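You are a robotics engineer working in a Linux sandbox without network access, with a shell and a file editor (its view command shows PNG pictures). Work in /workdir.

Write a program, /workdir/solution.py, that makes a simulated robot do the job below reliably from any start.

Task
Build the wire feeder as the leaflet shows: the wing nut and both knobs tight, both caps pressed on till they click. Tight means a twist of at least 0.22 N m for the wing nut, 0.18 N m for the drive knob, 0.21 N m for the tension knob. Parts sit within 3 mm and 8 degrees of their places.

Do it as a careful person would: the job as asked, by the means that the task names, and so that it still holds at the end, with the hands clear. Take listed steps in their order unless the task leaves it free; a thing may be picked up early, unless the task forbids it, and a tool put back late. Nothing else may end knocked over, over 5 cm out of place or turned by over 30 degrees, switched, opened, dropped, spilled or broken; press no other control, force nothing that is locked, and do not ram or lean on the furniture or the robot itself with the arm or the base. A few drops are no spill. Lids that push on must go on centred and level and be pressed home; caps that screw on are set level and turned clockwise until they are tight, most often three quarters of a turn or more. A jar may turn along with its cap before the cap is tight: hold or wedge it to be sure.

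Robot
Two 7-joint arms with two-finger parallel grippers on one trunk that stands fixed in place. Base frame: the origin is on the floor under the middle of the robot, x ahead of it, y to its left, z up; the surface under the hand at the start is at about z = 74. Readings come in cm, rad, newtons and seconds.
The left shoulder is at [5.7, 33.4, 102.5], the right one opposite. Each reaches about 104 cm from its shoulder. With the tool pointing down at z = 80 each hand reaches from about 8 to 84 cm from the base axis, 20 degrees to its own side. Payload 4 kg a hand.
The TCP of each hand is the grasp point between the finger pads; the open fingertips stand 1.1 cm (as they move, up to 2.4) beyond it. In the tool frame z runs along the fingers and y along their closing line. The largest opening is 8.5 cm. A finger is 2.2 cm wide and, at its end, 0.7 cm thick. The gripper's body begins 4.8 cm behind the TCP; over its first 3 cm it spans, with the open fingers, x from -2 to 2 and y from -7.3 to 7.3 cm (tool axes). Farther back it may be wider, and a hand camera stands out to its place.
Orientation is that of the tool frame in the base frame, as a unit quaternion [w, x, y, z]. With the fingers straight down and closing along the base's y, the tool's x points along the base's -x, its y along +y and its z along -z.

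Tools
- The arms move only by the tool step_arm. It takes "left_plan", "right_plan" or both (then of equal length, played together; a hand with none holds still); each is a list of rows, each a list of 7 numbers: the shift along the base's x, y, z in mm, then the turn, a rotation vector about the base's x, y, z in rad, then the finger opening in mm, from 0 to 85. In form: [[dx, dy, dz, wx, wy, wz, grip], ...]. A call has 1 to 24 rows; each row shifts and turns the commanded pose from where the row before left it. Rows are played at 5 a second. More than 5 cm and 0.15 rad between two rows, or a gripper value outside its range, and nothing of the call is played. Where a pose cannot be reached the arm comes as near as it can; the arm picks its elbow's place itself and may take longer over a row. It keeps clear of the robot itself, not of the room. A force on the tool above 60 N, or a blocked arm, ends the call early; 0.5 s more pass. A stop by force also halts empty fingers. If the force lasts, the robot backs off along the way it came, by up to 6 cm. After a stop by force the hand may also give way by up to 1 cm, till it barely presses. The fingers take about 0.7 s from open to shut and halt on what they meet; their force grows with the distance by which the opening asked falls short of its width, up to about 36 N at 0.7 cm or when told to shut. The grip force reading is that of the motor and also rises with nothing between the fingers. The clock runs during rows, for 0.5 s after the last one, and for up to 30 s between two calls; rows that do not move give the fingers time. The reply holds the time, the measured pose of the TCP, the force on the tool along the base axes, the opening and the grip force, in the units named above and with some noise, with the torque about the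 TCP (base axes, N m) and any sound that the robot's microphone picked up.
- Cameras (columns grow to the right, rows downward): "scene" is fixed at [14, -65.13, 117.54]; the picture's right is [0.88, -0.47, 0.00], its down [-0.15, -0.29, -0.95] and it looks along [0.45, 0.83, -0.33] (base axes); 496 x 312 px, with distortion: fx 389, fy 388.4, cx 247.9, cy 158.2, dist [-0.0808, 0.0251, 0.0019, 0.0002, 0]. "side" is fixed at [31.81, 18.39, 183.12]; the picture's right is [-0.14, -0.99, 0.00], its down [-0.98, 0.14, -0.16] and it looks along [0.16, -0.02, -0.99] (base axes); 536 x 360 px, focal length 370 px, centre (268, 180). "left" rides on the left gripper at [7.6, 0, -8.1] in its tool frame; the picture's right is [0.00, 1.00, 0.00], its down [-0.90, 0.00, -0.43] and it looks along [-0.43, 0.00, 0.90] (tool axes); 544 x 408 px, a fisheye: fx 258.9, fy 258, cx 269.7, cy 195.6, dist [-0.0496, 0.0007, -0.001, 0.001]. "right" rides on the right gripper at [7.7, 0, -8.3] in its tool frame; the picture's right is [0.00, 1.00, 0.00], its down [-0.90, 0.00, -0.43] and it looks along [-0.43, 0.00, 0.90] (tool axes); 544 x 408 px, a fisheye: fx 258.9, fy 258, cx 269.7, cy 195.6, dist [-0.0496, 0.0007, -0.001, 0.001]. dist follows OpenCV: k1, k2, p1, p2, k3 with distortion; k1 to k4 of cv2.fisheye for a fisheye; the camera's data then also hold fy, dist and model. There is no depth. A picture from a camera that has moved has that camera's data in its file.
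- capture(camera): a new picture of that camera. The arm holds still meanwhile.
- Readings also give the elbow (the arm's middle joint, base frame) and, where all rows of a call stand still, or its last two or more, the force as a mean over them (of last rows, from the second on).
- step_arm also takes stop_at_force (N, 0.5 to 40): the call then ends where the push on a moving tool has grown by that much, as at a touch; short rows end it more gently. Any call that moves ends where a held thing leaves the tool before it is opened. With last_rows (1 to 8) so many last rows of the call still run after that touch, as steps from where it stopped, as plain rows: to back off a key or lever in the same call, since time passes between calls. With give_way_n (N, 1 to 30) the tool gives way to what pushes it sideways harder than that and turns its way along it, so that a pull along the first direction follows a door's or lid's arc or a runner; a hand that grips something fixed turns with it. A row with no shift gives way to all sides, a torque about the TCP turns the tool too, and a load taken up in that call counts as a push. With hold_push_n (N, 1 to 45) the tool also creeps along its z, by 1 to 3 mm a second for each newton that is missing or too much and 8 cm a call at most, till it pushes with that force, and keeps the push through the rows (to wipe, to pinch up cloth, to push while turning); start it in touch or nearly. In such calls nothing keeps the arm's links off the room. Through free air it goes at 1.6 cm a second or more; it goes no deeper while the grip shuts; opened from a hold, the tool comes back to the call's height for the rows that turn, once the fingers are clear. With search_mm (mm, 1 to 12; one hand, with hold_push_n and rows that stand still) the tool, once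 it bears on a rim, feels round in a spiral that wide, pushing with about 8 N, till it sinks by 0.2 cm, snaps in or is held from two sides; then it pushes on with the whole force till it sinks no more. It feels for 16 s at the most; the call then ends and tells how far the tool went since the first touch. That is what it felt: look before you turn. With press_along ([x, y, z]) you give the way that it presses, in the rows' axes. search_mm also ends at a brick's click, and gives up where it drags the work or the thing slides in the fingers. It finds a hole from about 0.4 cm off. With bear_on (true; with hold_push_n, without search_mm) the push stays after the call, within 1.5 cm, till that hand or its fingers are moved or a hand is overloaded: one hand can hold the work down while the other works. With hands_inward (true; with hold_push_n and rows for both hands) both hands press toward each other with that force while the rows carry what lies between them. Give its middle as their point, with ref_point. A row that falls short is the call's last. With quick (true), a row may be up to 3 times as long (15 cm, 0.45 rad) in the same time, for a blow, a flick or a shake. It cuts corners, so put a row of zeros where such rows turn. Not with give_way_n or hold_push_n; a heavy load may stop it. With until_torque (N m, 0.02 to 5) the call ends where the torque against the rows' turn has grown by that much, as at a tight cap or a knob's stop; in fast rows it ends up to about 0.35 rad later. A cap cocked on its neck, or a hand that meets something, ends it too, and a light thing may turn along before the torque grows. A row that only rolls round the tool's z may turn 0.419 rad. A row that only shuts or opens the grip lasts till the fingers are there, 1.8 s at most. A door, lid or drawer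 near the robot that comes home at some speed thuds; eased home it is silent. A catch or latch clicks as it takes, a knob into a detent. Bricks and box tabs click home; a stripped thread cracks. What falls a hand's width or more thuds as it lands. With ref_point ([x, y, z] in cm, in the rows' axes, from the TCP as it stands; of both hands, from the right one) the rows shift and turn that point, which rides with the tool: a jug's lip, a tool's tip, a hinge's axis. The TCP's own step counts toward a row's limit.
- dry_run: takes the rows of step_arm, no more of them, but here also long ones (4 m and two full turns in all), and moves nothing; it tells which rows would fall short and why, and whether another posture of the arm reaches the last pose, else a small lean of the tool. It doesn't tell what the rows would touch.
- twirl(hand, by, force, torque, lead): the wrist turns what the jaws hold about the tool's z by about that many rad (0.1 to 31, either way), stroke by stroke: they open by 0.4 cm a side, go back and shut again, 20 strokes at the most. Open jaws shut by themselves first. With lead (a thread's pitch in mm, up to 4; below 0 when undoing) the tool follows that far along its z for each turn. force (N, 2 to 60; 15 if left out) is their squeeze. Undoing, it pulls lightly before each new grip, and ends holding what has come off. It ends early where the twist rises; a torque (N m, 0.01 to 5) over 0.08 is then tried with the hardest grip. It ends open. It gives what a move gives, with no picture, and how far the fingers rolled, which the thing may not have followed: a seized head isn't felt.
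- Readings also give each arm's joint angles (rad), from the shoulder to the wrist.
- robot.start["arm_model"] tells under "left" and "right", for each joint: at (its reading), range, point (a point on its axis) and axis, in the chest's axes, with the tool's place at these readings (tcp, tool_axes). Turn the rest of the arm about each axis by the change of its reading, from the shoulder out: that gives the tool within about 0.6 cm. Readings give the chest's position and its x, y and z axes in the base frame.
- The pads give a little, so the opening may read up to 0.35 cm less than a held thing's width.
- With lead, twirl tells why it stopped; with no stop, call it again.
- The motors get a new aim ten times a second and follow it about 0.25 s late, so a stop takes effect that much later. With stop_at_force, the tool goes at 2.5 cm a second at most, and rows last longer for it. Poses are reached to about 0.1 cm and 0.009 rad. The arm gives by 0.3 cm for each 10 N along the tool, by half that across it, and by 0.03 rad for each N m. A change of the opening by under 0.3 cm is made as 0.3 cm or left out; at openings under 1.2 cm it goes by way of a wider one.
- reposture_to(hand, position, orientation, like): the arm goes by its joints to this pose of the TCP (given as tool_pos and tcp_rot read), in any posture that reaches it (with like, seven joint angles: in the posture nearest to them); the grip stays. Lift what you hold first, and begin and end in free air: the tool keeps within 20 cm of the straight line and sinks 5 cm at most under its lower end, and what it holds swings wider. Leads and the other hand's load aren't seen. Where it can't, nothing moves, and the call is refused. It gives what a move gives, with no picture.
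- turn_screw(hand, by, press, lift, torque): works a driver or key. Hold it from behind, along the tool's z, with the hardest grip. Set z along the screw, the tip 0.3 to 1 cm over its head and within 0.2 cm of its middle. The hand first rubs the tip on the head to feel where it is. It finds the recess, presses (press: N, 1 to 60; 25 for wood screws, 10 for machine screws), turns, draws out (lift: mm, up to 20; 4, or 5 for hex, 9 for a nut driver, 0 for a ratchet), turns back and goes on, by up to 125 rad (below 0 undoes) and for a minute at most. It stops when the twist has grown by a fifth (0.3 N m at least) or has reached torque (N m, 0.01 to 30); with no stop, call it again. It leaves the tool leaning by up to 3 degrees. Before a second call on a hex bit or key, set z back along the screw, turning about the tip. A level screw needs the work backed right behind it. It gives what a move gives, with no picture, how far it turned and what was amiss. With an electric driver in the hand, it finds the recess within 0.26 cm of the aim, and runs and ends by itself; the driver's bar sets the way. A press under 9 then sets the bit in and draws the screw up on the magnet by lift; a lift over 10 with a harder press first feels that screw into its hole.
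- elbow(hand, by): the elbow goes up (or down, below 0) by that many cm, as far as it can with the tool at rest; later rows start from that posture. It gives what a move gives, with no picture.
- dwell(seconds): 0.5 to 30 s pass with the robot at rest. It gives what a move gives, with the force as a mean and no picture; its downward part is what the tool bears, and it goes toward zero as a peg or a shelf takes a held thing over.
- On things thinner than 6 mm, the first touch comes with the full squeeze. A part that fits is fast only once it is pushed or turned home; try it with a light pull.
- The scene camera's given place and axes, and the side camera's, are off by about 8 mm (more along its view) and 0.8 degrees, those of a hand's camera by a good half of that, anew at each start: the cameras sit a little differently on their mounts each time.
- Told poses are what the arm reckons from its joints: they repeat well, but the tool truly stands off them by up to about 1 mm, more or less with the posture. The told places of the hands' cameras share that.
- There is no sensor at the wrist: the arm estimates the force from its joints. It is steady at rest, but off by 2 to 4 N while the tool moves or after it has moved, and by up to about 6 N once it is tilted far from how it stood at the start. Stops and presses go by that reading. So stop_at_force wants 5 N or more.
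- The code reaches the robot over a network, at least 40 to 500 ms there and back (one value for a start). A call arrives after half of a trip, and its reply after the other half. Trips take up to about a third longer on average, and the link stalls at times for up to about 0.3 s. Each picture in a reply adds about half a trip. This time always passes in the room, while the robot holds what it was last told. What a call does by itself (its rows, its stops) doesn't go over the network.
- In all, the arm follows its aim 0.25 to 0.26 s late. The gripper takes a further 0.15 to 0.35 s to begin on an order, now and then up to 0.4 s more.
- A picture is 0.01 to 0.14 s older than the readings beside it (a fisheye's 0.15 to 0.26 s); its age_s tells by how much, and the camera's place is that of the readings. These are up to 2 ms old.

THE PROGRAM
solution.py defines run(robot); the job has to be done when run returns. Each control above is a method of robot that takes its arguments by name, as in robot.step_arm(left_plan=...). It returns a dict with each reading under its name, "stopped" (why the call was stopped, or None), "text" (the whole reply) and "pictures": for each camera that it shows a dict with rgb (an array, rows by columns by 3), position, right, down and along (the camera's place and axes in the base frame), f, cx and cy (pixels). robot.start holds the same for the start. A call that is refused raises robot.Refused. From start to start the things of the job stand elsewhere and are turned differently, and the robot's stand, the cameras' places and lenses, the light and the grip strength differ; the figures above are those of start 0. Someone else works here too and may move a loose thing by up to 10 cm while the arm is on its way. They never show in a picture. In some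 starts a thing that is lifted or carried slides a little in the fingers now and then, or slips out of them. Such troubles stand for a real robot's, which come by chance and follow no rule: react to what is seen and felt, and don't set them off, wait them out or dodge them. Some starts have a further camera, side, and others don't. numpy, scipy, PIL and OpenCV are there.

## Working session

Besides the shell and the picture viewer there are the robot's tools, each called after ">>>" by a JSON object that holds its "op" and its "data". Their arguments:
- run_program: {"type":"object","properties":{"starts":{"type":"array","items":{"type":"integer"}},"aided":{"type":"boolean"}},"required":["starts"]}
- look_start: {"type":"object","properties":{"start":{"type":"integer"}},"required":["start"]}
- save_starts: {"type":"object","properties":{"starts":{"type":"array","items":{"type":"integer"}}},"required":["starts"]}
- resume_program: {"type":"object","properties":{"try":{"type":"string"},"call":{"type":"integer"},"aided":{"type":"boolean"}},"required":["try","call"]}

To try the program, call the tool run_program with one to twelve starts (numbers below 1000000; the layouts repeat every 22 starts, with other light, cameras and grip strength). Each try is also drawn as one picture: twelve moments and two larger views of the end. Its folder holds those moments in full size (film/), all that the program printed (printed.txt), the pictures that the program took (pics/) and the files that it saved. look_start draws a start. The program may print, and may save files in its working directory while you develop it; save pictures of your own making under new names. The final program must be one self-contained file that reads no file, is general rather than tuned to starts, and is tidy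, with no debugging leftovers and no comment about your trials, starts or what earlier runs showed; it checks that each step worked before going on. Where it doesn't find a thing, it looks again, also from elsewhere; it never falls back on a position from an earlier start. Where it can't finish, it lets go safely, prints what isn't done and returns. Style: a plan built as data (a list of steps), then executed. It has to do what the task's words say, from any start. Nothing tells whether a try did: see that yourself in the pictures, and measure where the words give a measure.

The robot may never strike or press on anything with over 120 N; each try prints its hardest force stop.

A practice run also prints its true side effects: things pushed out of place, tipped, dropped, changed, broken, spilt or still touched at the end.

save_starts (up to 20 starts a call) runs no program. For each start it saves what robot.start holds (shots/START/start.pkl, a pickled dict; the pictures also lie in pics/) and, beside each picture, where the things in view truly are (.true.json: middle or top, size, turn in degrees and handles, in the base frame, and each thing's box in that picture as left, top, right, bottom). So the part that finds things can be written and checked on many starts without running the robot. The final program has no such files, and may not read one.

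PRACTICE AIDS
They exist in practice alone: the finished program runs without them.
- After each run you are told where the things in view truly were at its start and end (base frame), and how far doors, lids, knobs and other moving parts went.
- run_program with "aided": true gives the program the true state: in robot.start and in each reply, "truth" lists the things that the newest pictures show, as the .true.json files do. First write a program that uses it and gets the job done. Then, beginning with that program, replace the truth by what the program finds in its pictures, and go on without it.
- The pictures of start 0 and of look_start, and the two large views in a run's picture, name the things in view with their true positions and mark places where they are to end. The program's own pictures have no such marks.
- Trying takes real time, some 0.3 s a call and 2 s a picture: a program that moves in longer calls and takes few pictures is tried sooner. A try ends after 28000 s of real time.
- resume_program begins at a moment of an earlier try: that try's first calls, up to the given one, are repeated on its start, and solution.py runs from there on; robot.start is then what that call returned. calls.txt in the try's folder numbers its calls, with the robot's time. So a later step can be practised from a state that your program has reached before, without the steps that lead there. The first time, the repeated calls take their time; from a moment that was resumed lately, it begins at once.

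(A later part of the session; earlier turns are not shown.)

```bash
cd /workdir; ls; ls runs; cat solution.py; cat dev/mv2.py; tail -40 runs/011_start0/printed.txt
```

```text
dev
dump.py
dump.txt
pics
runs
shots
solution.py
start0
002_start0
003_start0
004_start0
005_start0
006_start0
007_start0
008_start0
009_start0
010_start0
011_start0
import sys; sys.path.insert(0,'/workdir/dev')
from mv2 import *
def run(robot):
    robot.start=robot.dwell(seconds=.5)
    L=Arm(robot,'left'); R=Arm(robot,'right')
    def at(u,v): return np.array([57+v,14-u])+OFF
    def press(A,n,w):
        for f in (10,20,30):
            A.go(n=4,hold_push_n=f); A.say('push'); A.truth(n)
        release(A,n,w)
    n='pivot cap'; pick(R,n,[34.8,-2.1],2,.2); R.go([50,0,96]); R.go([55,0,96]); e=ext(2)+.2
    # hand over by the table to the left arm
    R.go([42,8,90]); R.go([42,8,75+e]); R.go([42,8,73.8+e],v=.3,stop_at_force=5); R.say('down'); release(R,n,2); R.go([45,-30,98],-90)
    pick(L,n,[42,8],2,.2); insert(L,n,at(2.8,4.85),80.7,79.8,2,.2,90,search=False); press(L,n,2)
    n='roller cap'; c=np.array([71.2,1.2])+OFF; e=ext(1.7)+.2
    L.go([64,6,90],0,g=31); L.truth(n); L.go([*c,78+e]); L.say('over'); L.go([*c,74+e],v=1.5); L.say('at'); L.go(g=0); L.go([*c,79+e]); L.go([66,4,86]); L.go([62,7,96])
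    insert(L,n,at(7,1.55),81.8,81,1.7,.2,180,search=False); press(L,n,1.7); L.go([45,35,98],90)
    n='tension knob'; c=np.array([78.2,-13.6])+OFF; G=np.r_[c,76.25]
    p=R.tcp(G,3.2,0,20,.7); R.go(p+[-8,0,12],0,20,g=46); R.truth(n); R.go(p+[0,0,5]); R.go(p,v=1.5); R.say('at'); R.go(g=0); R.say('shut'); R.go(p+[0,0,8]); R.truth(n)
    p=R.tcp([60,-14,76.25],3.2,0,20,.7); R.go(p+[0,0,10]); R.go(p+[0,0,1]); R.go(p-[0,0,.3],v=.3,stop_at_force=5); R.say('down'); R.truth(n); release(R,n,3.2)
    pick(R,n,[60,-14],3.2,1.6); insert(R,n,at(11.5,4.85),81.2,79.8,3.2,1.6,-10,search=False)
    # own strokes
    A=R; xy=A.p[:2].copy()
    for i in range(14):
        y0=A.yaw; n=11
        rows=[[0,0,-1.25*.4/6.283,0,0,-.4,0]]*n
        A.last=robot.step_arm(right_plan=rows,until_torque=.3); A.g=0; A.say('turn'); st=A.last['stopped']; A.truth('tension knob')
        if st: break
        A.go(g=40); A.last=robot.step_arm(right_plan=[[0,0,0,0,0,.4,40]]*n); A.sync(); A.go(g=0)
import numpy as np
from scipy.spatial.transform import Rotation as Rot
def q2R(q): return Rot.from_quat([q[1],q[2],q[3],q[0]])
DOWN=Rot.from_matrix([[-1,0,0],[0,1,0],[0,0,-1]])
def yawR(d,pitch=0): return Rot.from_euler('z',d,degrees=True)*Rot.from_euler('y',-pitch,degrees=True)*DOWN
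def ext(w): return np.sqrt(5.71**2-(w/2-.55)**2)-4.35+1.1
STD=('clock','left_','right_','chest','left joints','right joints')
class Arm:
    def __init__(s,robot,side):
        s.r=robot; s.side=side; s.last=robot.start; s.g=min(85,s.last[side+'_width']*10); s.sync()
    def sync(s):
        s.p=np.array(s.last[s.side+'_tool_pos'],float); s.R=q2R(s.last[s.side+'_tcp_rot'])
        y=s.R.apply([0,1,0]); yaw=np.degrees(np.arctan2(-y[0],y[1]))
        z=s.R.apply([0,0,1]); s.pitch=np.degrees(np.arctan2(z[0]*np.cos(np.radians(yaw))+z[1]*np.sin(np.radians(yaw)),-z[2]))
        sg=1 if s.side=='left' else -1
        guess=sg*(2.6-s.last[s.side+'_joint angles'][6])*62
        s.yaw=guess+(yaw-guess+180)%360-180
    def go(s,p=None,yaw=None,pitch=None,g=None,v=4.0,w=0.14,n=1,**kw):
        p=s.p if p is None else np.array(p,float); g=s.g if g is None else g
        yaw=s.yaw if yaw is None else yaw; pitch=s.pitch if pitch is None else pitch
        d=p-s.p; ang=np.radians(np.hypot(yaw-s.yaw,pitch-s.pitch))
        n=int(max(n,np.ceil(np.linalg.norm(d)/v),np.ceil(ang/w)))
        Rs=[s.R]+[yawR(s.yaw+(yaw-s.yaw)*t,s.pitch+(pitch-s.pitch)*t) for t in np.arange(1,n+1)/n]
        rows=[[float(x) for x in [*(d*10/n),*(b*a.inv()).as_rotvec(),g]] for a,b in zip(Rs,Rs[1:])]
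        for i in range(0,n,24):
            s.last=s.r.step_arm(**{s.side+'_plan':rows[i:i+24]},**kw)
            if s.last['stopped']: break
        s.p=p; s.R=Rs[-1]; s.g=g; s.yaw=yaw; s.pitch=pitch
        if s.last['stopped'] or 'hold_push_n' in kw: s.sync()
        elif np.linalg.norm(s.p-s.last[s.side+'_tool_pos'])>0.5:
            print('short',s.p,s.last[s.side+'_tool_pos']); s.sync()
        return s.last
    def cap(s): return s.r.capture(camera=s.side)
    def say(A,tag):
        r=A.last; s=A.side
        extra=[l[:230] if not l.startswith('stopped') else l[:70] for l in r['text'].split('\n') if not l.startswith(STD)]
        print(f"{r['clock']:.1f} {tag}",r[s+'_tool_pos'],'F',r[s+'_ft_force'],'T',r[s+'_wrist_torque'],'w',r[s+'_width'],r[s+'_grip_force'],'j7',r[s+'_joint angles'][6],*extra)
    def truth(A,n,quiet=False):
        r=A.cap()
        for t in r['truth']:
            if t['name']==n:
                if not quiet: print('  truth',n,t['centre'],t['yaw'],t['tilt'])
                return t
        print('  truth',n,'not seen')
    def tcp(s,G,w,yaw,pitch,delta,xi=0): return np.array(G)-yawR(yaw,pitch).apply([xi,0,ext(w)-delta])
    def near(s,yaw,period=180,mid=None):
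        mid=(90 if s.side=='left' else -90) if mid is None else mid
        return mid+(yaw-mid+period/2)%period-period/2
OFF=np.array([.03,.1])
def pick(A,n,c,w,tip,yaw=0,dyaw=None,off=0,mid=None,period=180):
    for _ in range(2):
        A.go([c[0],c[1],93] if np.hypot(c[0]-6,abs(c[1])-33)<66 else [c[0]-8,c[1],90],yaw=A.near(0,360),pitch=0,g=w*10+14); t=A.truth(n,True); c=np.array(t['centre'][:2])+OFF
    a=np.radians(t['yaw']); c=c+off*np.array([np.cos(a),np.sin(a)])
    if dyaw is not None: yaw=A.near(t['yaw']+dyaw,period,mid)
    e=ext(w)
    A.go([*c,74+tip+e+6],yaw); A.go([*c,74+tip+e],v=1.5); A.go(g=0); A.say(n+' shut'); A.go([*c,86]); A.go([min(c[0],64),c[1],96])
    return t,yaw
def insert(A,n,xy,top,rest,w,tip,yaw,z=96,search=True):
    e=ext(w)+tip
    A.go([*xy,z],yaw); A.go([*xy,top+.5+e],v=2,n=3); A.say('hover'); A.truth(n)
    A.go([*xy,rest+e-.2],v=.4,stop_at_force=6); A.say('in')
    if A.p[2]>top+e-.25 and search:
        A.go(n=2,hold_push_n=8,search_mm=4); A.say('search')
        A.go([*A.p[:2],rest+e-.2],v=.4,stop_at_force=6); A.say('in')
    A.truth(n)
def release(A,n,w,z=96):
    A.go(g=w*10+7); A.go([*A.p[:2],z]); A.truth(n)
  truth roller cap [58.5, 6.8, 81.5] 172.0 0
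892.4 push [58.52, 6.88, 82.65] F [-2.2, 2.5, 6.8] T [-0.11, 0.04, -0.03] w 1.67 35.5 j7 -0.41 stops so far: 1, the hardest at 60 N
  truth roller cap [58.5, 6.8, 80.7] 172.0 0
894.0 push [58.57, 6.82, 82.62] F [-6.1, 4.4, 19.8] T [-0.11, 0.04, 0.0] w 1.67 35.5 j7 -0.412 stops so far: 1, the hardest at 60 N
  truth roller cap [58.6, 6.8, 80.7] 172.0 0
895.6 push [58.73, 6.76, 82.4] F [-5.2, 3.8, 26.5] T [0.01, 0.13, 0.01] w 1.67 35.7 j7 -0.412 stops so far: 1, the hardest at 60 N
  truth roller cap [58.7, 6.7, 80.7] 172.0 0
  truth roller cap [58.5, 6.8, 80.7] 169.0 0
  truth tension knob [78.2, -13.6, 75.5] 135.0 0
908.5 at [77.68, -13.31, 77.78] F [-0.3, 1.1, -0.6] T [-0.17, -0.19, 0.07] w 4.64 0.1 j7 2.391 stops so far: 1, the hardest at 60 N
910.0 shut [77.68, -13.36, 77.91] F [-0.9, 2.3, -0.8] T [-0.36, -0.34, -0.05] w 3.08 35.5 j7 2.391 stops so far: 1, the hardest at 60 N
  truth tension knob [78.0, -13.4, 83.4] 135.0 3
916.0 down [59.49, -13.91, 77.98] F [-1.7, 2.0, -1.2] T [-0.42, -0.28, 0.03] w 3.08 36.0 j7 1.861 stops so far: 1, the hardest at 60 N stopped in row 5 (right hand): the force on the tool changed by as muc
  truth tension knob [59.8, -13.9, 75.5] 135.0 3
  truth tension knob [59.7, -13.9, 75.5] 135.0 0
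926.4 tension knob shut [59.76, -13.76, 77.94] F [-1.3, 0.6, -0.1] T [-0.1, -0.21, 0.13] w 3.08 36.0 j7 2.367 stops so far: 1, the hardest at 60 N
933.8 hover [61.84, 2.68, 85.66] F [-1.1, 1.5, -2.2] T [-0.22, -0.29, 0.12] w 3.08 35.5 j7 2.168 stops so far: 1, the hardest at 60 N
  truth tension knob [61.8, 2.7, 83.2] 125.0 0
935.4 in [61.83, 2.64, 85.13] F [-1.3, 1.5, -1.2] T [-0.27, -0.17, 0.15] w 3.08 35.8 j7 2.166 stops so far: 1, the hardest at 60 N stopped in row 4 (right hand): the force on the tool changed by as muc
  truth tension knob [61.7, 2.7, 82.7] 125.0 0
940.2 turn [61.81, 2.67, 85.06] F [-2.6, -1.4, -2.3] T [-0.2, -0.34, 0.12] w 3.08 36.1 j7 -1.621 stops so far: 1, the hardest at 60 N
  truth tension knob [61.8, 2.6, 82.6] -127.0 0
952.0 turn [61.78, 2.6, 84.92] F [-2.9, -1.3, -0.8] T [-0.07, -0.16, 0.09] w 3.19 36.1 j7 -1.642 stops so far: 1, the hardest at 60 N
  truth tension knob [61.8, 2.5, 82.0] -18.0 0
963.8 turn [61.79, 2.51, 84.87] F [-6.5, -2.0, -0.8] T [-0.18, -0.53, 0.01] w 3.17 35.6 j7 -1.67 stops so far: 1, the hardest at 60 N
  truth tension knob [61.8, 2.5, 81.9] 89.0 0
977.9 turn [61.78, 2.59, 84.76] F [-4.8, -1.9, -1.0] T [-0.2, -0.34, -0.03] w 3.12 36.3 j7 -1.625 stops so far: 1, the hardest at 60 N
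  truth tension knob [61.8, 2.5, 81.8] -161.0 0
991.8 turn [61.79, 2.57, 84.62] F [-3.8, -2.2, -0.6] T [-0.11, -0.38, 0.05] w 3.19 36.0 j7 -1.665 stops so far: 1, the hardest at 60 N
  truth tension knob [61.8, 2.5, 81.7] -53.0 0
1003.5 turn [61.78, 2.56, 84.54] F [-4.3, -1.4, -1.1] T [-0.19, -0.24, 0.05] w 3.12 35.8 j7 -1.634 stops so far: 1, the hardest at 60 N
  truth tension knob [61.8, 2.5, 81.6] 55.0 0
1015.9 turn [61.8, 2.57, 84.4] F [-5.2, -2.2, -0.2] T [-0.1, -0.42, 0.1] w 3.17 36.0 j7 -1.655 stops so far: 1, the hardest at 60 N
  truth tension knob [61.8, 2.5, 81.5] 163.0 0
1029.9 turn [61.81, 2.52, 84.28] F [-5.6, -2.0, -2.1] T [-0.01, -0.29, 0.22] w 3.17 35.9 j7 -1.623 stops so far: 1, the hardest at 60 N
  truth tension knob [61.8, 2.5, 81.4] -89.0 0
1045.5 turn [61.82, 2.52, 84.14] F [-4.7, -4.0, -1.2] T [-0.03, -0.13, 0.01] w 3.12 35.7 j7 -1.613 stops so far: 1, the hardest at 60 N
  truth tension knob [61.8, 2.5, 81.3] 21.0 0
1056.1 turn [61.87, 2.52, 84.11] F [1.1, 2.5, -2.3] T [-0.29, -0.05, -0.26] w 3.19 36.0 j7 0.045 stops so far: 1, the hardest at 60 N stopped in row 7 (right hand): the torque grew by the amount asked; th
  truth tension knob [61.8, 2.5, 81.3] -119.0 0
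```

View /workdir/runs/011_start0/film.png

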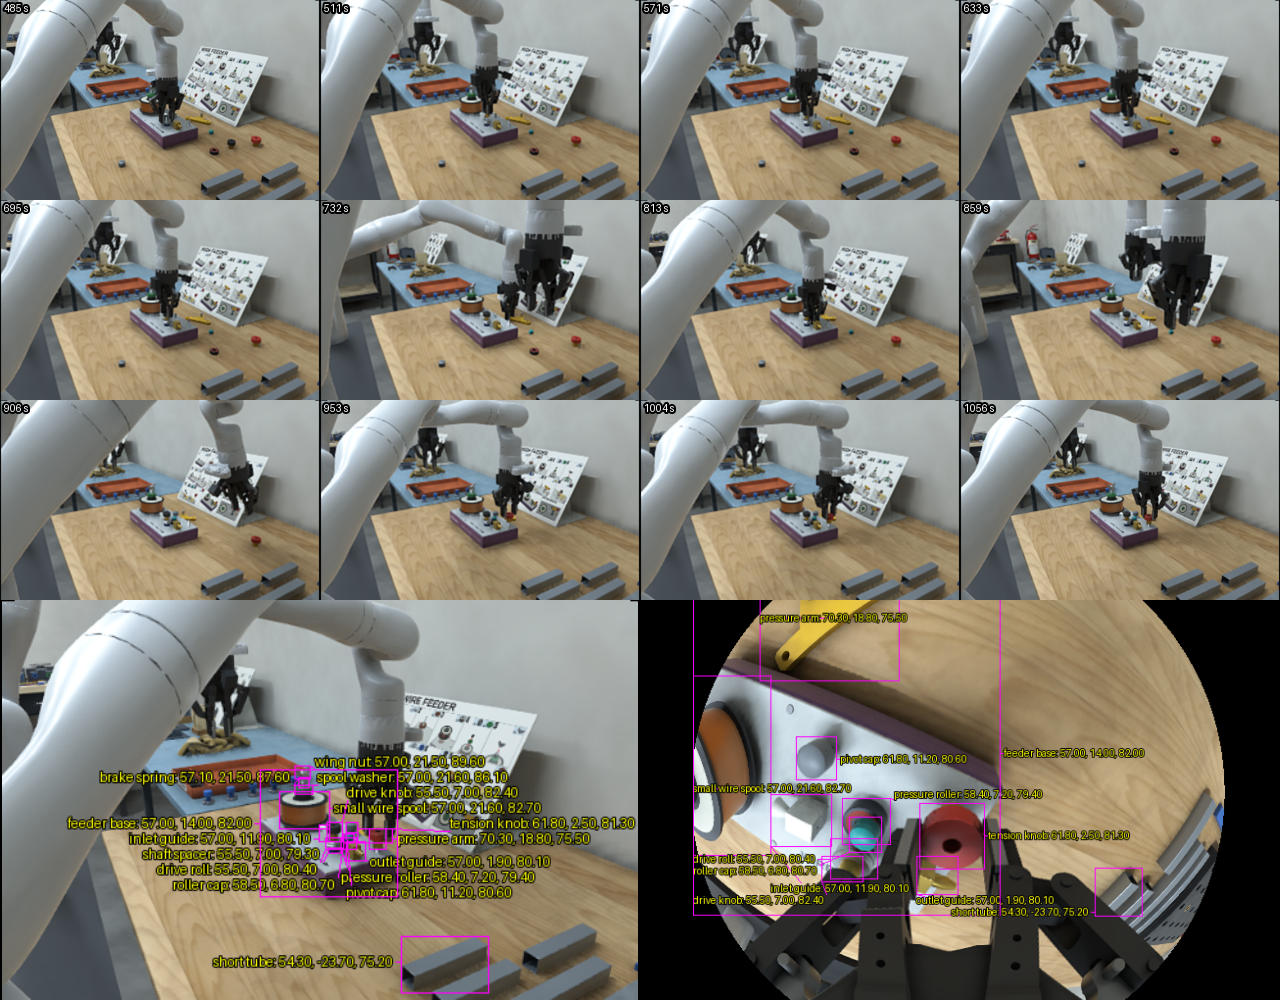

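```bash
cd /workdir; ls runs/011_start0 runs/010_start0; grep -n "" runs/010_start0/calls.txt | sed -n 375,445p | cut -c1-220; echo; sed -n 375,480p runs/011_start0/calls.txt | cut -c1-220; head -30 runs/011_start0/printed.txt | cut -c1-250
```

```text
runs/010_start0:
calls.txt
film
film.png
pics
printed.txt
solution.py

runs/011_start0:
calls.txt
film
film.png
pics
printed.txt
solution.py

375 914.3 s step_arm
376 916.0 s step_arm
377 916.1 s capture
378 917.5 s step_arm
379 919.1 s step_arm
380 919.3 s capture
381 920.6 s step_arm
382 920.7 s capture
383 921.6 s step_arm
384 921.7 s capture
385 923.0 s step_arm
386 924.4 s step_arm
387 926.4 s step_arm
388 927.6 s step_arm
389 928.8 s step_arm
390 931.2 s step_arm
391 933.8 s step_arm
392 933.9 s capture
393 935.4 s step_arm
394 935.6 s capture
395 940.2 s step_arm
396 940.4 s capture
397 941.6 s step_arm
398 946.1 s step_arm
399 947.4 s step_arm
400 952.0 s step_arm
401 952.1 s capture
402 953.4 s step_arm
403 957.9 s step_arm
404 959.3 s step_arm
405 963.8 s step_arm
406 964.0 s capture
407 965.7 s step_arm
408 970.4 s step_arm
409 971.8 s step_arm
410 977.9 s step_arm
411 978.1 s capture
412 979.8 s step_arm
413 984.3 s step_arm
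414 985.6 s step_arm
415 991.8 s step_arm
416 991.9 s capture
417 993.2 s step_arm
418 997.8 s step_arm
419 999.0 s step_arm
420 1003.5 s step_arm
421 1003.6 s capture
422 1005.3 s step_arm
423 1009.9 s step_arm
424 1011.2 s step_arm
425 1015.9 s step_arm
426 1016.1 s capture
427 1017.4 s step_arm
428 1021.9 s step_arm
429 1023.2 s step_arm
430 1029.9 s step_arm
431 1030.0 s capture
432 1031.7 s step_arm
433 1036.2 s step_arm
434 1037.5 s step_arm
435 1045.5 s step_arm
436 1045.6 s capture
437 1047.3 s step_arm
438 1051.8 s step_arm
439 1053.0 s step_arm
440 1056.1 s step_arm
441 1056.2 s capture
827.7 pivot cap shut [34.84, -1.98, 76.68] F [-0.7, 0.6, -1.8] T [-0.07, -0.06, 0.19] w 2.0 35.6 j7 1.656
837.8 down [42.04, 7.97, 76.7] F [-1.1, 0.0, 0.4] T [-0.04, -0.06, -0.02] w 2.0 35.4 j7 1.792 stopped in row 5 (right hand): the force on the tool changed by as muc
  truth pivot cap [42.0, 8.0, 74.8] -73.0 0
853.1 pivot cap shut [42.04, 8.1, 76.56] F [0.2, 1.8, 2.2] T [-0.22, 0.09, -0.04] w 1.96 35.9 j7 1.984
860.6 hover [61.79, 11.42, 83.69] F [1.7, 1.0, 2.4] T [-0.03, 0.25, -0.02] w 1.96 35.7 j7 1.065
  truth pivot cap [61.8, 11.3, 81.9] 18.0 0
862.4 in [61.84, 11.35, 82.51] F [-1.3, 0.8, 7.1] T [-0.01, 0.11, -0.05] w 1.96 35.9 j7 1.061
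  truth pivot cap [61.8, 11.2, 80.7] 18.0 0
864.1 push [61.85, 11.32, 82.5] F [-2.5, 1.2, 10.2] T [0.0, 0.15, -0.05] w 1.96 35.8 j7 1.061
  truth pivot cap [61.9, 11.2, 80.7] 18.0 0
865.7 push [61.8, 11.33, 82.41] F [-7.2, 2.7, 20.3] T [-0.02, 0.22, -0.06] w 1.96 35.9 j7 1.063 heard: snap
  truth pivot cap [61.8, 11.2, 80.6] 18.0 0
867.3 push [61.8, 11.3, 82.17] F [-10.2, 3.5, 27.0] T [-0.01, 0.25, -0.09] w 1.96 35.5 j7 1.061
  truth pivot cap [61.8, 11.2, 80.6] 21.0 0
  truth pivot cap [61.8, 11.2, 80.6] 21.0 0
  truth roller cap [71.2, 1.2, 74.7] -7.0 0
875.6 over [71.15, 1.14, 80.59] F [0.0, -0.3, 0.8] T [0.06, 0.1, -0.07] w 3.12 0.0 j7 2.646 stops so far: 1, the hardest at 60 N
876.8 at [71.23, 1.21, 76.66] F [0.1, 1.3, 2.4] T [-0.13, 0.06, -0.04] w 3.12 0.1 j7 2.621 stops so far: 1, the hardest at 60 N
889.2 hover [58.5, 6.86, 84.85] F [-0.1, 0.6, 1.2] T [-0.08, 0.21, 0.02] w 1.67 36.0 j7 -0.414 stops so far: 1, the hardest at 60 N
  truth roller cap [58.5, 6.8, 82.9] 172.0 0
890.8 in [58.53, 6.86, 83.39] F [0.2, -0.4, 1.5] T [0.15, 0.1, 0.02] w 1.67 36.0 j7 -0.412 stops so far: 1, the hardest at 60 N
  truth roller cap [58.5, 6.8, 81.5] 172.0 0
892.4 push [58.52, 6.88, 82.65] F [-2.2, 2.5, 6.8] T [-0.11, 0.04, -0.03] w 1.67 35.5 j7 -0.41 stops so far: 1, the hardest at 60 N
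  truth roller cap [58.5, 6.8, 80.7] 172.0 0
894.0 push [58.57, 6.82, 82.62] F [-6.1, 4.4, 19.8] T [-0.11, 0.04, 0.0] w 1.67 35.5 j7 -0.412 stops so far: 1, the hardest at 60 N
  truth roller cap [58.6, 6.8, 80.7] 172.0 0
895.6 push [58.73, 6.76, 82.4] F [-5.2, 3.8, 26.5] T [0.01, 0.13, 0.01] w 1.67 35.7 j7 -0.412 stops so far: 1, the hardest at 60 N
  truth roller cap [58.7, 6.7, 80.7] 172.0 0
  truth roller cap [58.5, 6.8, 80.7] 169.0 0
  truth tension knob [78.2, -13.6, 75.5] 135.0 0
```

```bash
cd /workdir; cat runs/010_start0/printed.txt | cut -c1-220 | tail -40; cat dump.txt | head -60
```

```text
  truth drive roll [55.5, 7.0, 80.4] -180.0 0
497.2 drive knob shut [69.98, -10.4, 77.78] F [-1.9, 1.2, -1.1] T [-0.33, -0.39, 0.06] w 2.53 35.6 j7 2.679
504.4 hover [55.47, 7.15, 86.48] F [-0.2, 1.2, -0.9] T [-0.29, -0.06, -0.05] w 2.53 35.5 j7 0.888
  truth drive knob [55.5, 7.3, 84.1] -15.0 0
506.1 in [55.51, 7.17, 85.84] F [-0.2, 0.9, -1.4] T [-0.17, -0.08, 0.12] w 2.53 36.0 j7 0.887 stopped in row 4 (right hand): the force on the tool changed by as muc
  truth drive knob [55.5, 7.3, 83.5] -15.0 0
507.7 turn [55.67, 7.13, 85.89] F [-1.1, 0.8, 3.7] T [-0.14, -0.26, 0.03] w 2.53 35.4 j7 0.41
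509.1 turn [55.7, 7.12, 85.89] F [-1.1, 1.5, 1.9] T [-0.44, -0.28, -0.07] w 2.53 36.0 j7 -0.059
510.5 turn [55.69, 7.12, 85.89] F [-0.8, 0.2, 2.2] T [-0.13, -0.15, 0.02] w 2.53 35.7 j7 -0.534
  truth drive knob [55.8, 7.1, 83.5] -105.0 1
570.8 twirl [55.46, 6.98, 85.22] F [0.5, 0.7, -2.6] T [-0.22, -0.03, -0.08] w 3.85 0.1 j7 -0.635 fingers rolled: 12.566 strokes: 6
  truth drive knob [55.4, 7.0, 82.8] -105.0 0
632.5 twirl [55.51, 6.92, 85.04] F [-1.6, 0.9, -2.0] T [-0.15, -0.25, 0.05] w 3.85 0.1 j7 -0.654 fingers rolled: 12.566 strokes: 6
  truth drive knob [55.4, 7.0, 82.6] -105.0 0
695.1 twirl [55.37, 6.94, 84.89] F [-0.4, 0.9, -1.9] T [-0.18, -0.12, 0.01] w 3.85 0.1 j7 -0.66 fingers rolled: 12.566 strokes: 6
  truth drive knob [55.4, 7.0, 82.4] -105.0 0
722.2 twirl [55.4, 6.96, 84.86] F [-0.5, 1.3, -1.0] T [-0.14, -0.08, 0.02] w 3.85 0.0 j7 -0.503 fingers rolled: 2.653 strokes: 4 stopped: the twist at the wrist rose to the torque asked for
  truth drive knob [55.4, 7.0, 82.4] 86.0 0
  truth pressure arm [75.1, 13.4, 75.5] 118.0 0
733.5 shut [71.94, 16.09, 76.56] F [-0.2, 0.0, 0.6] T [-0.1, 0.09, 0.04] w 2.2 35.6 j7 0.752
  truth pressure arm [67.2, 5.4, 94.8] 118.0 0
742.7 hover [61.95, 3.05, 84.33] F [-1.6, 1.5, -0.2] T [-0.3, -0.13, -0.02] w 2.2 36.1 j7 -1.92
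  truth pressure arm [60.4, 6.8, 83.2] -90.0 0
744.3 in [62.02, 3.05, 83.78] F [-0.6, 1.6, 0.5] T [-0.24, 0.03, -0.01] w 2.2 35.5 j7 -1.918 stopped in row 4 (left hand): the force on the tool changed by as much
749.9 search [61.81, 3.1, 81.39] F [-0.1, 1.7, 1.4] T [-0.23, 0.2, 0.02] w 2.2 36.4 j7 -1.911 the left tool went since the first touch: [-0.22, 0.06, -2.39] stopped in row 2 (left hand): it sank and bears again, or is he
750.7 in [61.83, 3.1, 81.38] F [-1.2, 2.3, 4.7] T [-0.26, 0.24, 0.03] w 2.2 35.6 j7 -1.911
  truth pressure arm [60.2, 6.8, 80.3] -90.0 0
  truth pressure arm [60.2, 6.8, 80.3] -90.0 0
770.8 pressure roller shut [63.06, -9.97, 76.53] F [-0.9, 0.0, 0.6] T [0.06, -0.22, 0.14] w 2.88 35.6 j7 2.41
780.4 hover [58.69, 7.06, 84.85] F [-1.8, 0.3, -1.1] T [-0.01, -0.36, 0.06] w 2.88 36.0 j7 -0.653
  truth pressure roller [58.7, 7.1, 82.9] -65.0 0
782.0 in [58.61, 7.02, 84.23] F [0.7, 1.3, -3.5] T [-0.14, 0.0, -0.04] w 2.88 35.8 j7 -0.653 stopped in row 4 (right hand): the force on the tool changed by as muc
789.9 search [58.46, 6.87, 82.35] F [0.4, 2.0, -3.2] T [-0.28, -0.13, -0.04] w 2.88 35.8 j7 -0.653 the right tool went since the first touch: [-0.14, -0.18, 0.0] stopped in row 2 (right hand): it sank and bears again, or
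790.7 in [58.45, 6.9, 82.34] F [-1.3, 1.5, -0.3] T [-0.12, -0.16, -0.03] w 2.88 36.0 j7 -0.661
  truth pressure roller [58.5, 6.9, 80.4] -65.0 1
  truth pressure roller [58.5, 6.9, 80.4] -64.0 0
START 0 ['scene', 'right', 'left', 'side'] [44.07, 31.72, 103.96] [45.47, -6.79, 109.28] [0.01, -0.0, 102.49]
    brake disc [40.3, 30.3, 74.5] [4.4, 4.4, 1.0] -179.0 0 [74.0, 75.0] []
    brake spring [46.9, 13.7, 75.0] [1.8, 1.7, 2.0] 3.0 0 [74.0, 76.0] []
    drive knob [69.9, -10.5, 75.4] [2.6, 2.6, 2.8] 75.0 0 [74.0, 76.8] []
    drive roll [52.6, -12.9, 74.6] [3.0, 3.0, 1.2] 166.0 0 [74.0, 75.2] []
    feeder base [57.0, 14.0, 82.0] [28.0, 14.4, 16.0] -90.0 0 [74.0, 90.0] []
    inlet guide [67.0, -16.9, 75.3] [3.6, 1.6, 2.6] -168.0 0 [74.0, 76.6] []
    outlet guide [48.8, -5.3, 75.3] [4.0, 1.6, 2.6] -91.0 0 [74.0, 76.6] []
    pivot cap [34.8, -2.1, 74.8] [2.0, 2.0, 1.6] -73.0 0 [74.0, 75.5] []
    pressure arm [75.1, 13.4, 75.5] [10.9, 5.4, 3.0] 118.0 0 [74.0, 77.0] []
    pressure roller [63.0, -10.1, 74.6] [2.9, 2.9, 1.2] 114.0 0 [74.0, 75.2] []
    roller cap [71.2, 1.2, 74.7] [1.7, 1.7, 1.4] -7.0 0 [74.0, 75.4] []
    shaft spacer [44.7, 5.2, 74.5] [2.2, 2.2, 1.0] 1.0 0 [74.0, 75.0] []
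    small wire spool [56.2, 44.1, 76.9] [10.0, 10.0, 5.8] -16.0 0 [74.0, 79.8] []
    spool washer [69.3, 25.9, 74.5] [3.6, 3.6, 1.0] -46.0 0 [74.0, 75.0] []
    tension knob [78.2, -13.6, 75.5] [3.2, 3.2, 3.0] 135.0 0 [74.0, 77.0] []
    wing nut [66.9, 37.9, 74.8] [3.6, 1.7, 2.1] 132.0 90 [74.0, 75.7] []
START 1 ['scene', 'right', 'left', 'side'] [45.33, 29.97, 108.92] [50.27, -20.79, 104.96] [0.01, 0.01, 102.48]
    brake disc [41.9, 21.1, 74.5] [4.4, 4.4, 1.0] -82.0 0 [74.0, 75.0] []
    brake spring [73.5, 26.1, 75.0] [1.8, 1.7, 2.0] 54.0 0 [74.0, 76.0] []
    drive knob [41.8, 0.6, 75.4] [2.6, 2.6, 2.8] -66.0 0 [74.0, 76.8] []
    drive roll [69.7, 14.7, 74.6] [3.0, 3.0, 1.2] -80.0 0 [74.0, 75.2] []
    inlet guide [51.5, -8.5, 75.3] [3.6, 1.6, 2.6] -65.0 0 [74.0, 76.6] []
    outlet guide [60.7, -8.9, 75.3] [4.0, 1.6, 2.6] -53.0 0 [74.0, 76.6] []
    pivot cap [71.4, 2.5, 74.8] [2.0, 2.0, 1.6] 114.0 0 [74.0, 75.5] []
    pressure arm [77.5, -20.0, 75.5] [10.9, 5.4, 3.0] 3.0 0 [74.0, 77.0] []
    pressure roller [39.7, -5.0, 74.6] [2.9, 2.9, 1.2] 17.0 0 [74.0, 75.2] []
    roller cap [45.2, -14.8, 74.7] [1.7, 1.7, 1.4] 12.0 0 [74.0, 75.4] []
    shaft spacer [68.6, -7.7, 74.5] [2.2, 2.2, 1.0] 46.0 0 [74.0, 75.0] []
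    short tube [54.3, -23.7, 75.2] [12.4, 2.5, 2.5] 0.0 0 [74.0, 76.5] []
    small wire spool [47.1, 37.3, 76.9] [10.0, 10.0, 5.8] 94.0 0 [74.0, 79.8] []
    spool washer [65.7, 34.5, 74.5] [3.6, 3.6, 1.0] 71.0 0 [74.0, 75.0] []
    tension knob [66.4, -13.1, 75.5] [3.2, 3.2, 3.0] 163.0 0 [74.0, 77.0] []
    wing nut [45.6, 9.9, 74.8] [3.6, 1.7, 2.1] -156.0 90 [74.0, 75.7] []
START 2 ['scene', 'right', 'left', 'side'] [44.59, 31.02, 104.91] [53.51, -9.46, 99.88] [0.0, -0.0, 102.49]
    brake disc [75.0, 30.1, 74.5] [4.4, 4.4, 1.0] -166.0 0 [74.0, 75.0] []
    brake spring [68.0, 35.3, 75.0] [1.8, 1.7, 2.0] 58.0 0 [74.0, 76.0] []
    drive knob [60.9, -8.3, 75.4] [2.6, 2.6, 2.8] 103.0 0 [74.0, 76.8] []
    drive roll [74.3, -13.5, 74.6] [3.0, 3.0, 1.2] 38.0 0 [74.0, 75.2] []
    inlet guide [45.2, 4.4, 75.3] [3.6, 1.6, 2.6] 118.0 0 [74.0, 76.6] []
    outlet guide [59.3, -15.4, 75.3] [4.0, 1.6, 2.6] -4.0 0 [74.0, 76.6] []
    pivot cap [81.0, 14.7, 74.8] [2.0, 2.0, 1.6] -39.0 0 [74.0, 75.5] []
    pressure arm [77.8, -0.6, 75.5] [10.9, 5.4, 3.0] -21.0 0 [74.0, 77.0] []
    pressure roller [73.9, 7.5, 74.6] [2.9, 2.9, 1.2] 122.0 0 [74.0, 75.2] []
    roller cap [69.4, -17.8, 74.7] [1.7, 1.7, 1.4] 54.0 0 [74.0, 75.4] []
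    shaft spacer [44.7, -12.6, 74.5] [2.2, 2.2, 1.0] 170.0 0 [74.0, 75.0] []
    short tube [59.3, -23.7, 75.2] [12.4, 2.5, 2.5] 0.0 0 [74.0, 76.5] []
    small wire spool [49.9, 39.0, 76.9] [10.0, 10.0, 5.8] 59.0 0 [74.0, 79.8] []
    spool washer [74.4, 13.9, 74.5] [3.6, 3.6, 1.0] -37.0 0 [74.0, 75.0] []
    tension knob [50.4, -3.4, 75.5] [3.2, 3.2, 3.0] -77.0 0 [74.0, 77.0] []
    wing nut [43.5, 14.2, 74.8] [3.6, 1.7, 2.1] -170.0 90 [74.0, 75.7] []
START 3 ['scene', 'right', 'left', 'side'] [49.95, 21.44, 105.14] [50.77, -19.53, 100.73] [0.01, -0.02, 102.49]
    brake disc [57.1, 22.5, 74.5] [4.4, 4.4, 1.0] 131.0 0 [74.0, 75.0] []
    brake spring [75.4, 14.5, 75.0] [1.8, 1.7, 2.0] 55.0 0 [74.0, 76.0] []
    drive knob [73.8, -4.2, 75.4] [2.6, 2.6, 2.8] -85.0 0 [74.0, 76.8] []
    drive roll [42.6, -21.9, 74.6] [3.0, 3.0, 1.2] -99.0 0 [74.0, 75.2] []
    feeder base [57.0, -6.0, 82.0] [28.0, 14.4, 16.0] -90.0 0 [74.0, 90.0] []
    inlet guide [46.5, -31.2, 75.3] [3.6, 1.6, 2.6] 141.0 0 [74.0, 76.6] []
    outlet guide [35.9, -15.5, 75.3] [4.0, 1.6, 2.6] 67.0 0 [74.0, 76.6] []
    pivot cap [68.1, -23.5, 74.8] [2.0, 2.0, 1.6] 88.0 0 [74.0, 75.5] []
```

```bash
cd /workdir; awk '$2>715 && $2<880' runs/011_start0/calls.txt | tr '\n' ';'; echo; awk '$2>715 && $2<880' runs/010_start0/calls.txt | tr '\n' ';'; ls runs/011_start0/pics runs/011_start0/film; head -5 runs/011_start0/calls.txt
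```

```text
260 722.2 s twirl;261 722.3 s capture;262 723.6 s step_arm;263 726.8 s step_arm;264 729.2 s step_arm;265 729.3 s capture;266 730.6 s step_arm;267 732.0 s step_arm;268 733.5 s step_arm;269 734.9 s step_arm;270 736.3 s step_arm;271 736.5 s capture;272 741.1 s step_arm;273 742.9 s step_arm;274 743.0 s capture;275 744.6 s step_arm;276 761.8 s step_arm;277 762.6 s step_arm;278 762.8 s capture;279 764.7 s step_arm;280 766.2 s step_arm;281 766.4 s capture;282 771.8 s step_arm;283 776.8 s step_arm;284 776.9 s capture;285 778.6 s step_arm;286 778.7 s capture;287 780.0 s step_arm;288 781.4 s step_arm;289 782.6 s step_arm;290 783.9 s step_arm;291 785.1 s step_arm;292 790.3 s step_arm;293 792.1 s step_arm;294 792.3 s capture;295 794.4 s step_arm;296 812.0 s step_arm;297 812.8 s step_arm;298 812.9 s capture;299 814.6 s step_arm;300 816.1 s step_arm;301 816.2 s capture;302 817.4 s dwell;303 822.6 s step_arm;304 822.7 s capture;305 823.6 s step_arm;306 823.8 s capture;307 825.0 s step_arm;308 826.5 s step_arm;309 827.7 s step_arm;310 828.9 s step_arm;311 830.2 s step_arm;312 831.6 s step_arm;313 832.6 s step_arm;314 834.2 s step_arm;315 835.8 s step_arm;316 837.8 s step_arm;317 839.5 s step_arm;318 841.3 s step_arm;319 841.4 s capture;320 844.7 s step_arm;321 847.7 s step_arm;322 847.8 s capture;323 848.7 s step_arm;324 848.8 s capture;325 850.1 s step_arm;326 851.7 s step_arm;327 853.1 s step_arm;328 854.4 s step_arm;329 855.6 s step_arm;330 858.6 s step_arm;331 860.6 s step_arm;332 860.8 s capture;333 862.4 s step_arm;334 862.6 s capture;335 864.1 s step_arm;336 864.2 s capture;337 865.7 s step_arm;338 865.8 s capture;339 867.3 s step_arm;340 867.4 s capture;341 869.0 s step_arm;342 870.4 s step_arm;343 870.6 s capture;344 873.6 s step_arm;345 873.8 s capture;346 875.6 s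 step_arm;347 876.8 s step_arm;348 878.2 s step_arm;349 879.2 s step_arm;
260 722.2 s twirl;261 722.3 s capture;262 723.6 s step_arm;263 726.8 s step_arm;264 729.2 s step_arm;265 729.3 s capture;266 730.6 s step_arm;267 732.0 s step_arm;268 733.5 s step_arm;269 734.8 s step_arm;270 736.3 s step_arm;271 736.4 s capture;272 740.9 s step_arm;273 742.7 s step_arm;274 742.8 s capture;275 744.3 s step_arm;276 749.9 s step_arm;277 750.7 s step_arm;278 750.8 s capture;279 752.5 s step_arm;280 754.0 s step_arm;281 754.1 s capture;282 759.4 s step_arm;283 765.2 s step_arm;284 765.3 s capture;285 766.2 s step_arm;286 766.3 s capture;287 767.6 s step_arm;288 769.0 s step_arm;289 770.8 s step_arm;290 772.0 s step_arm;291 773.4 s step_arm;292 778.6 s step_arm;293 780.4 s step_arm;294 780.5 s capture;295 782.0 s step_arm;296 789.9 s step_arm;297 790.7 s step_arm;298 790.8 s capture;299 792.1 s step_arm;300 794.3 s step_arm;301 794.4 s capture;runs/011_start0/film:
00_485s.png
01_511s.png
02_571s.png
03_633s.png
04_695s.png
05_732s.png
06_813s.png
07_859s.png
08_906s.png
09_953s.png
10_1004s.png
11_1056s.png

runs/011_start0/pics:
351_right.json
351_right.png
354_right.json
354_right.png
356_right.json
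356_right.png
369_right.json
369_right.png
372_left.json
372_left.png
374_left.json
374_left.png
383_left.json
383_left.png
385_left.json
385_left.png
387_left.json
387_left.png
389_left.json
389_left.png
391_left.json
391_left.png
394_left.json
394_left.png
396_left.json
396_left.png
405_left.json
405_left.png
407_left.json
407_left.png
409_left.json
409_left.png
411_left.json
411_left.png
413_left.json
413_left.png
416_left.json
416_left.png
420_right.json
420_right.png
425_right.json
425_right.png
429_right.json
429_right.png
432_right.json
432_right.png
434_right.json
434_right.png
436_right.json
436_right.png
444_right.json
444_right.png
446_right.json
446_right.png
448_right.json
448_right.png
453_right.json
453_right.png
459_right.json
459_right.png
464_right.json
464_right.png
469_right.json
469_right.png
474_right.json
474_right.png
480_right.json
480_right.png
485_right.json
485_right.png
490_right.json
490_right.png
495_right.json
495_right.png
1 2.3 s step_arm
2 4.3 s step_arm
3 5.9 s step_arm
4 6.7 s step_arm
5 7.5 s step_arm
```

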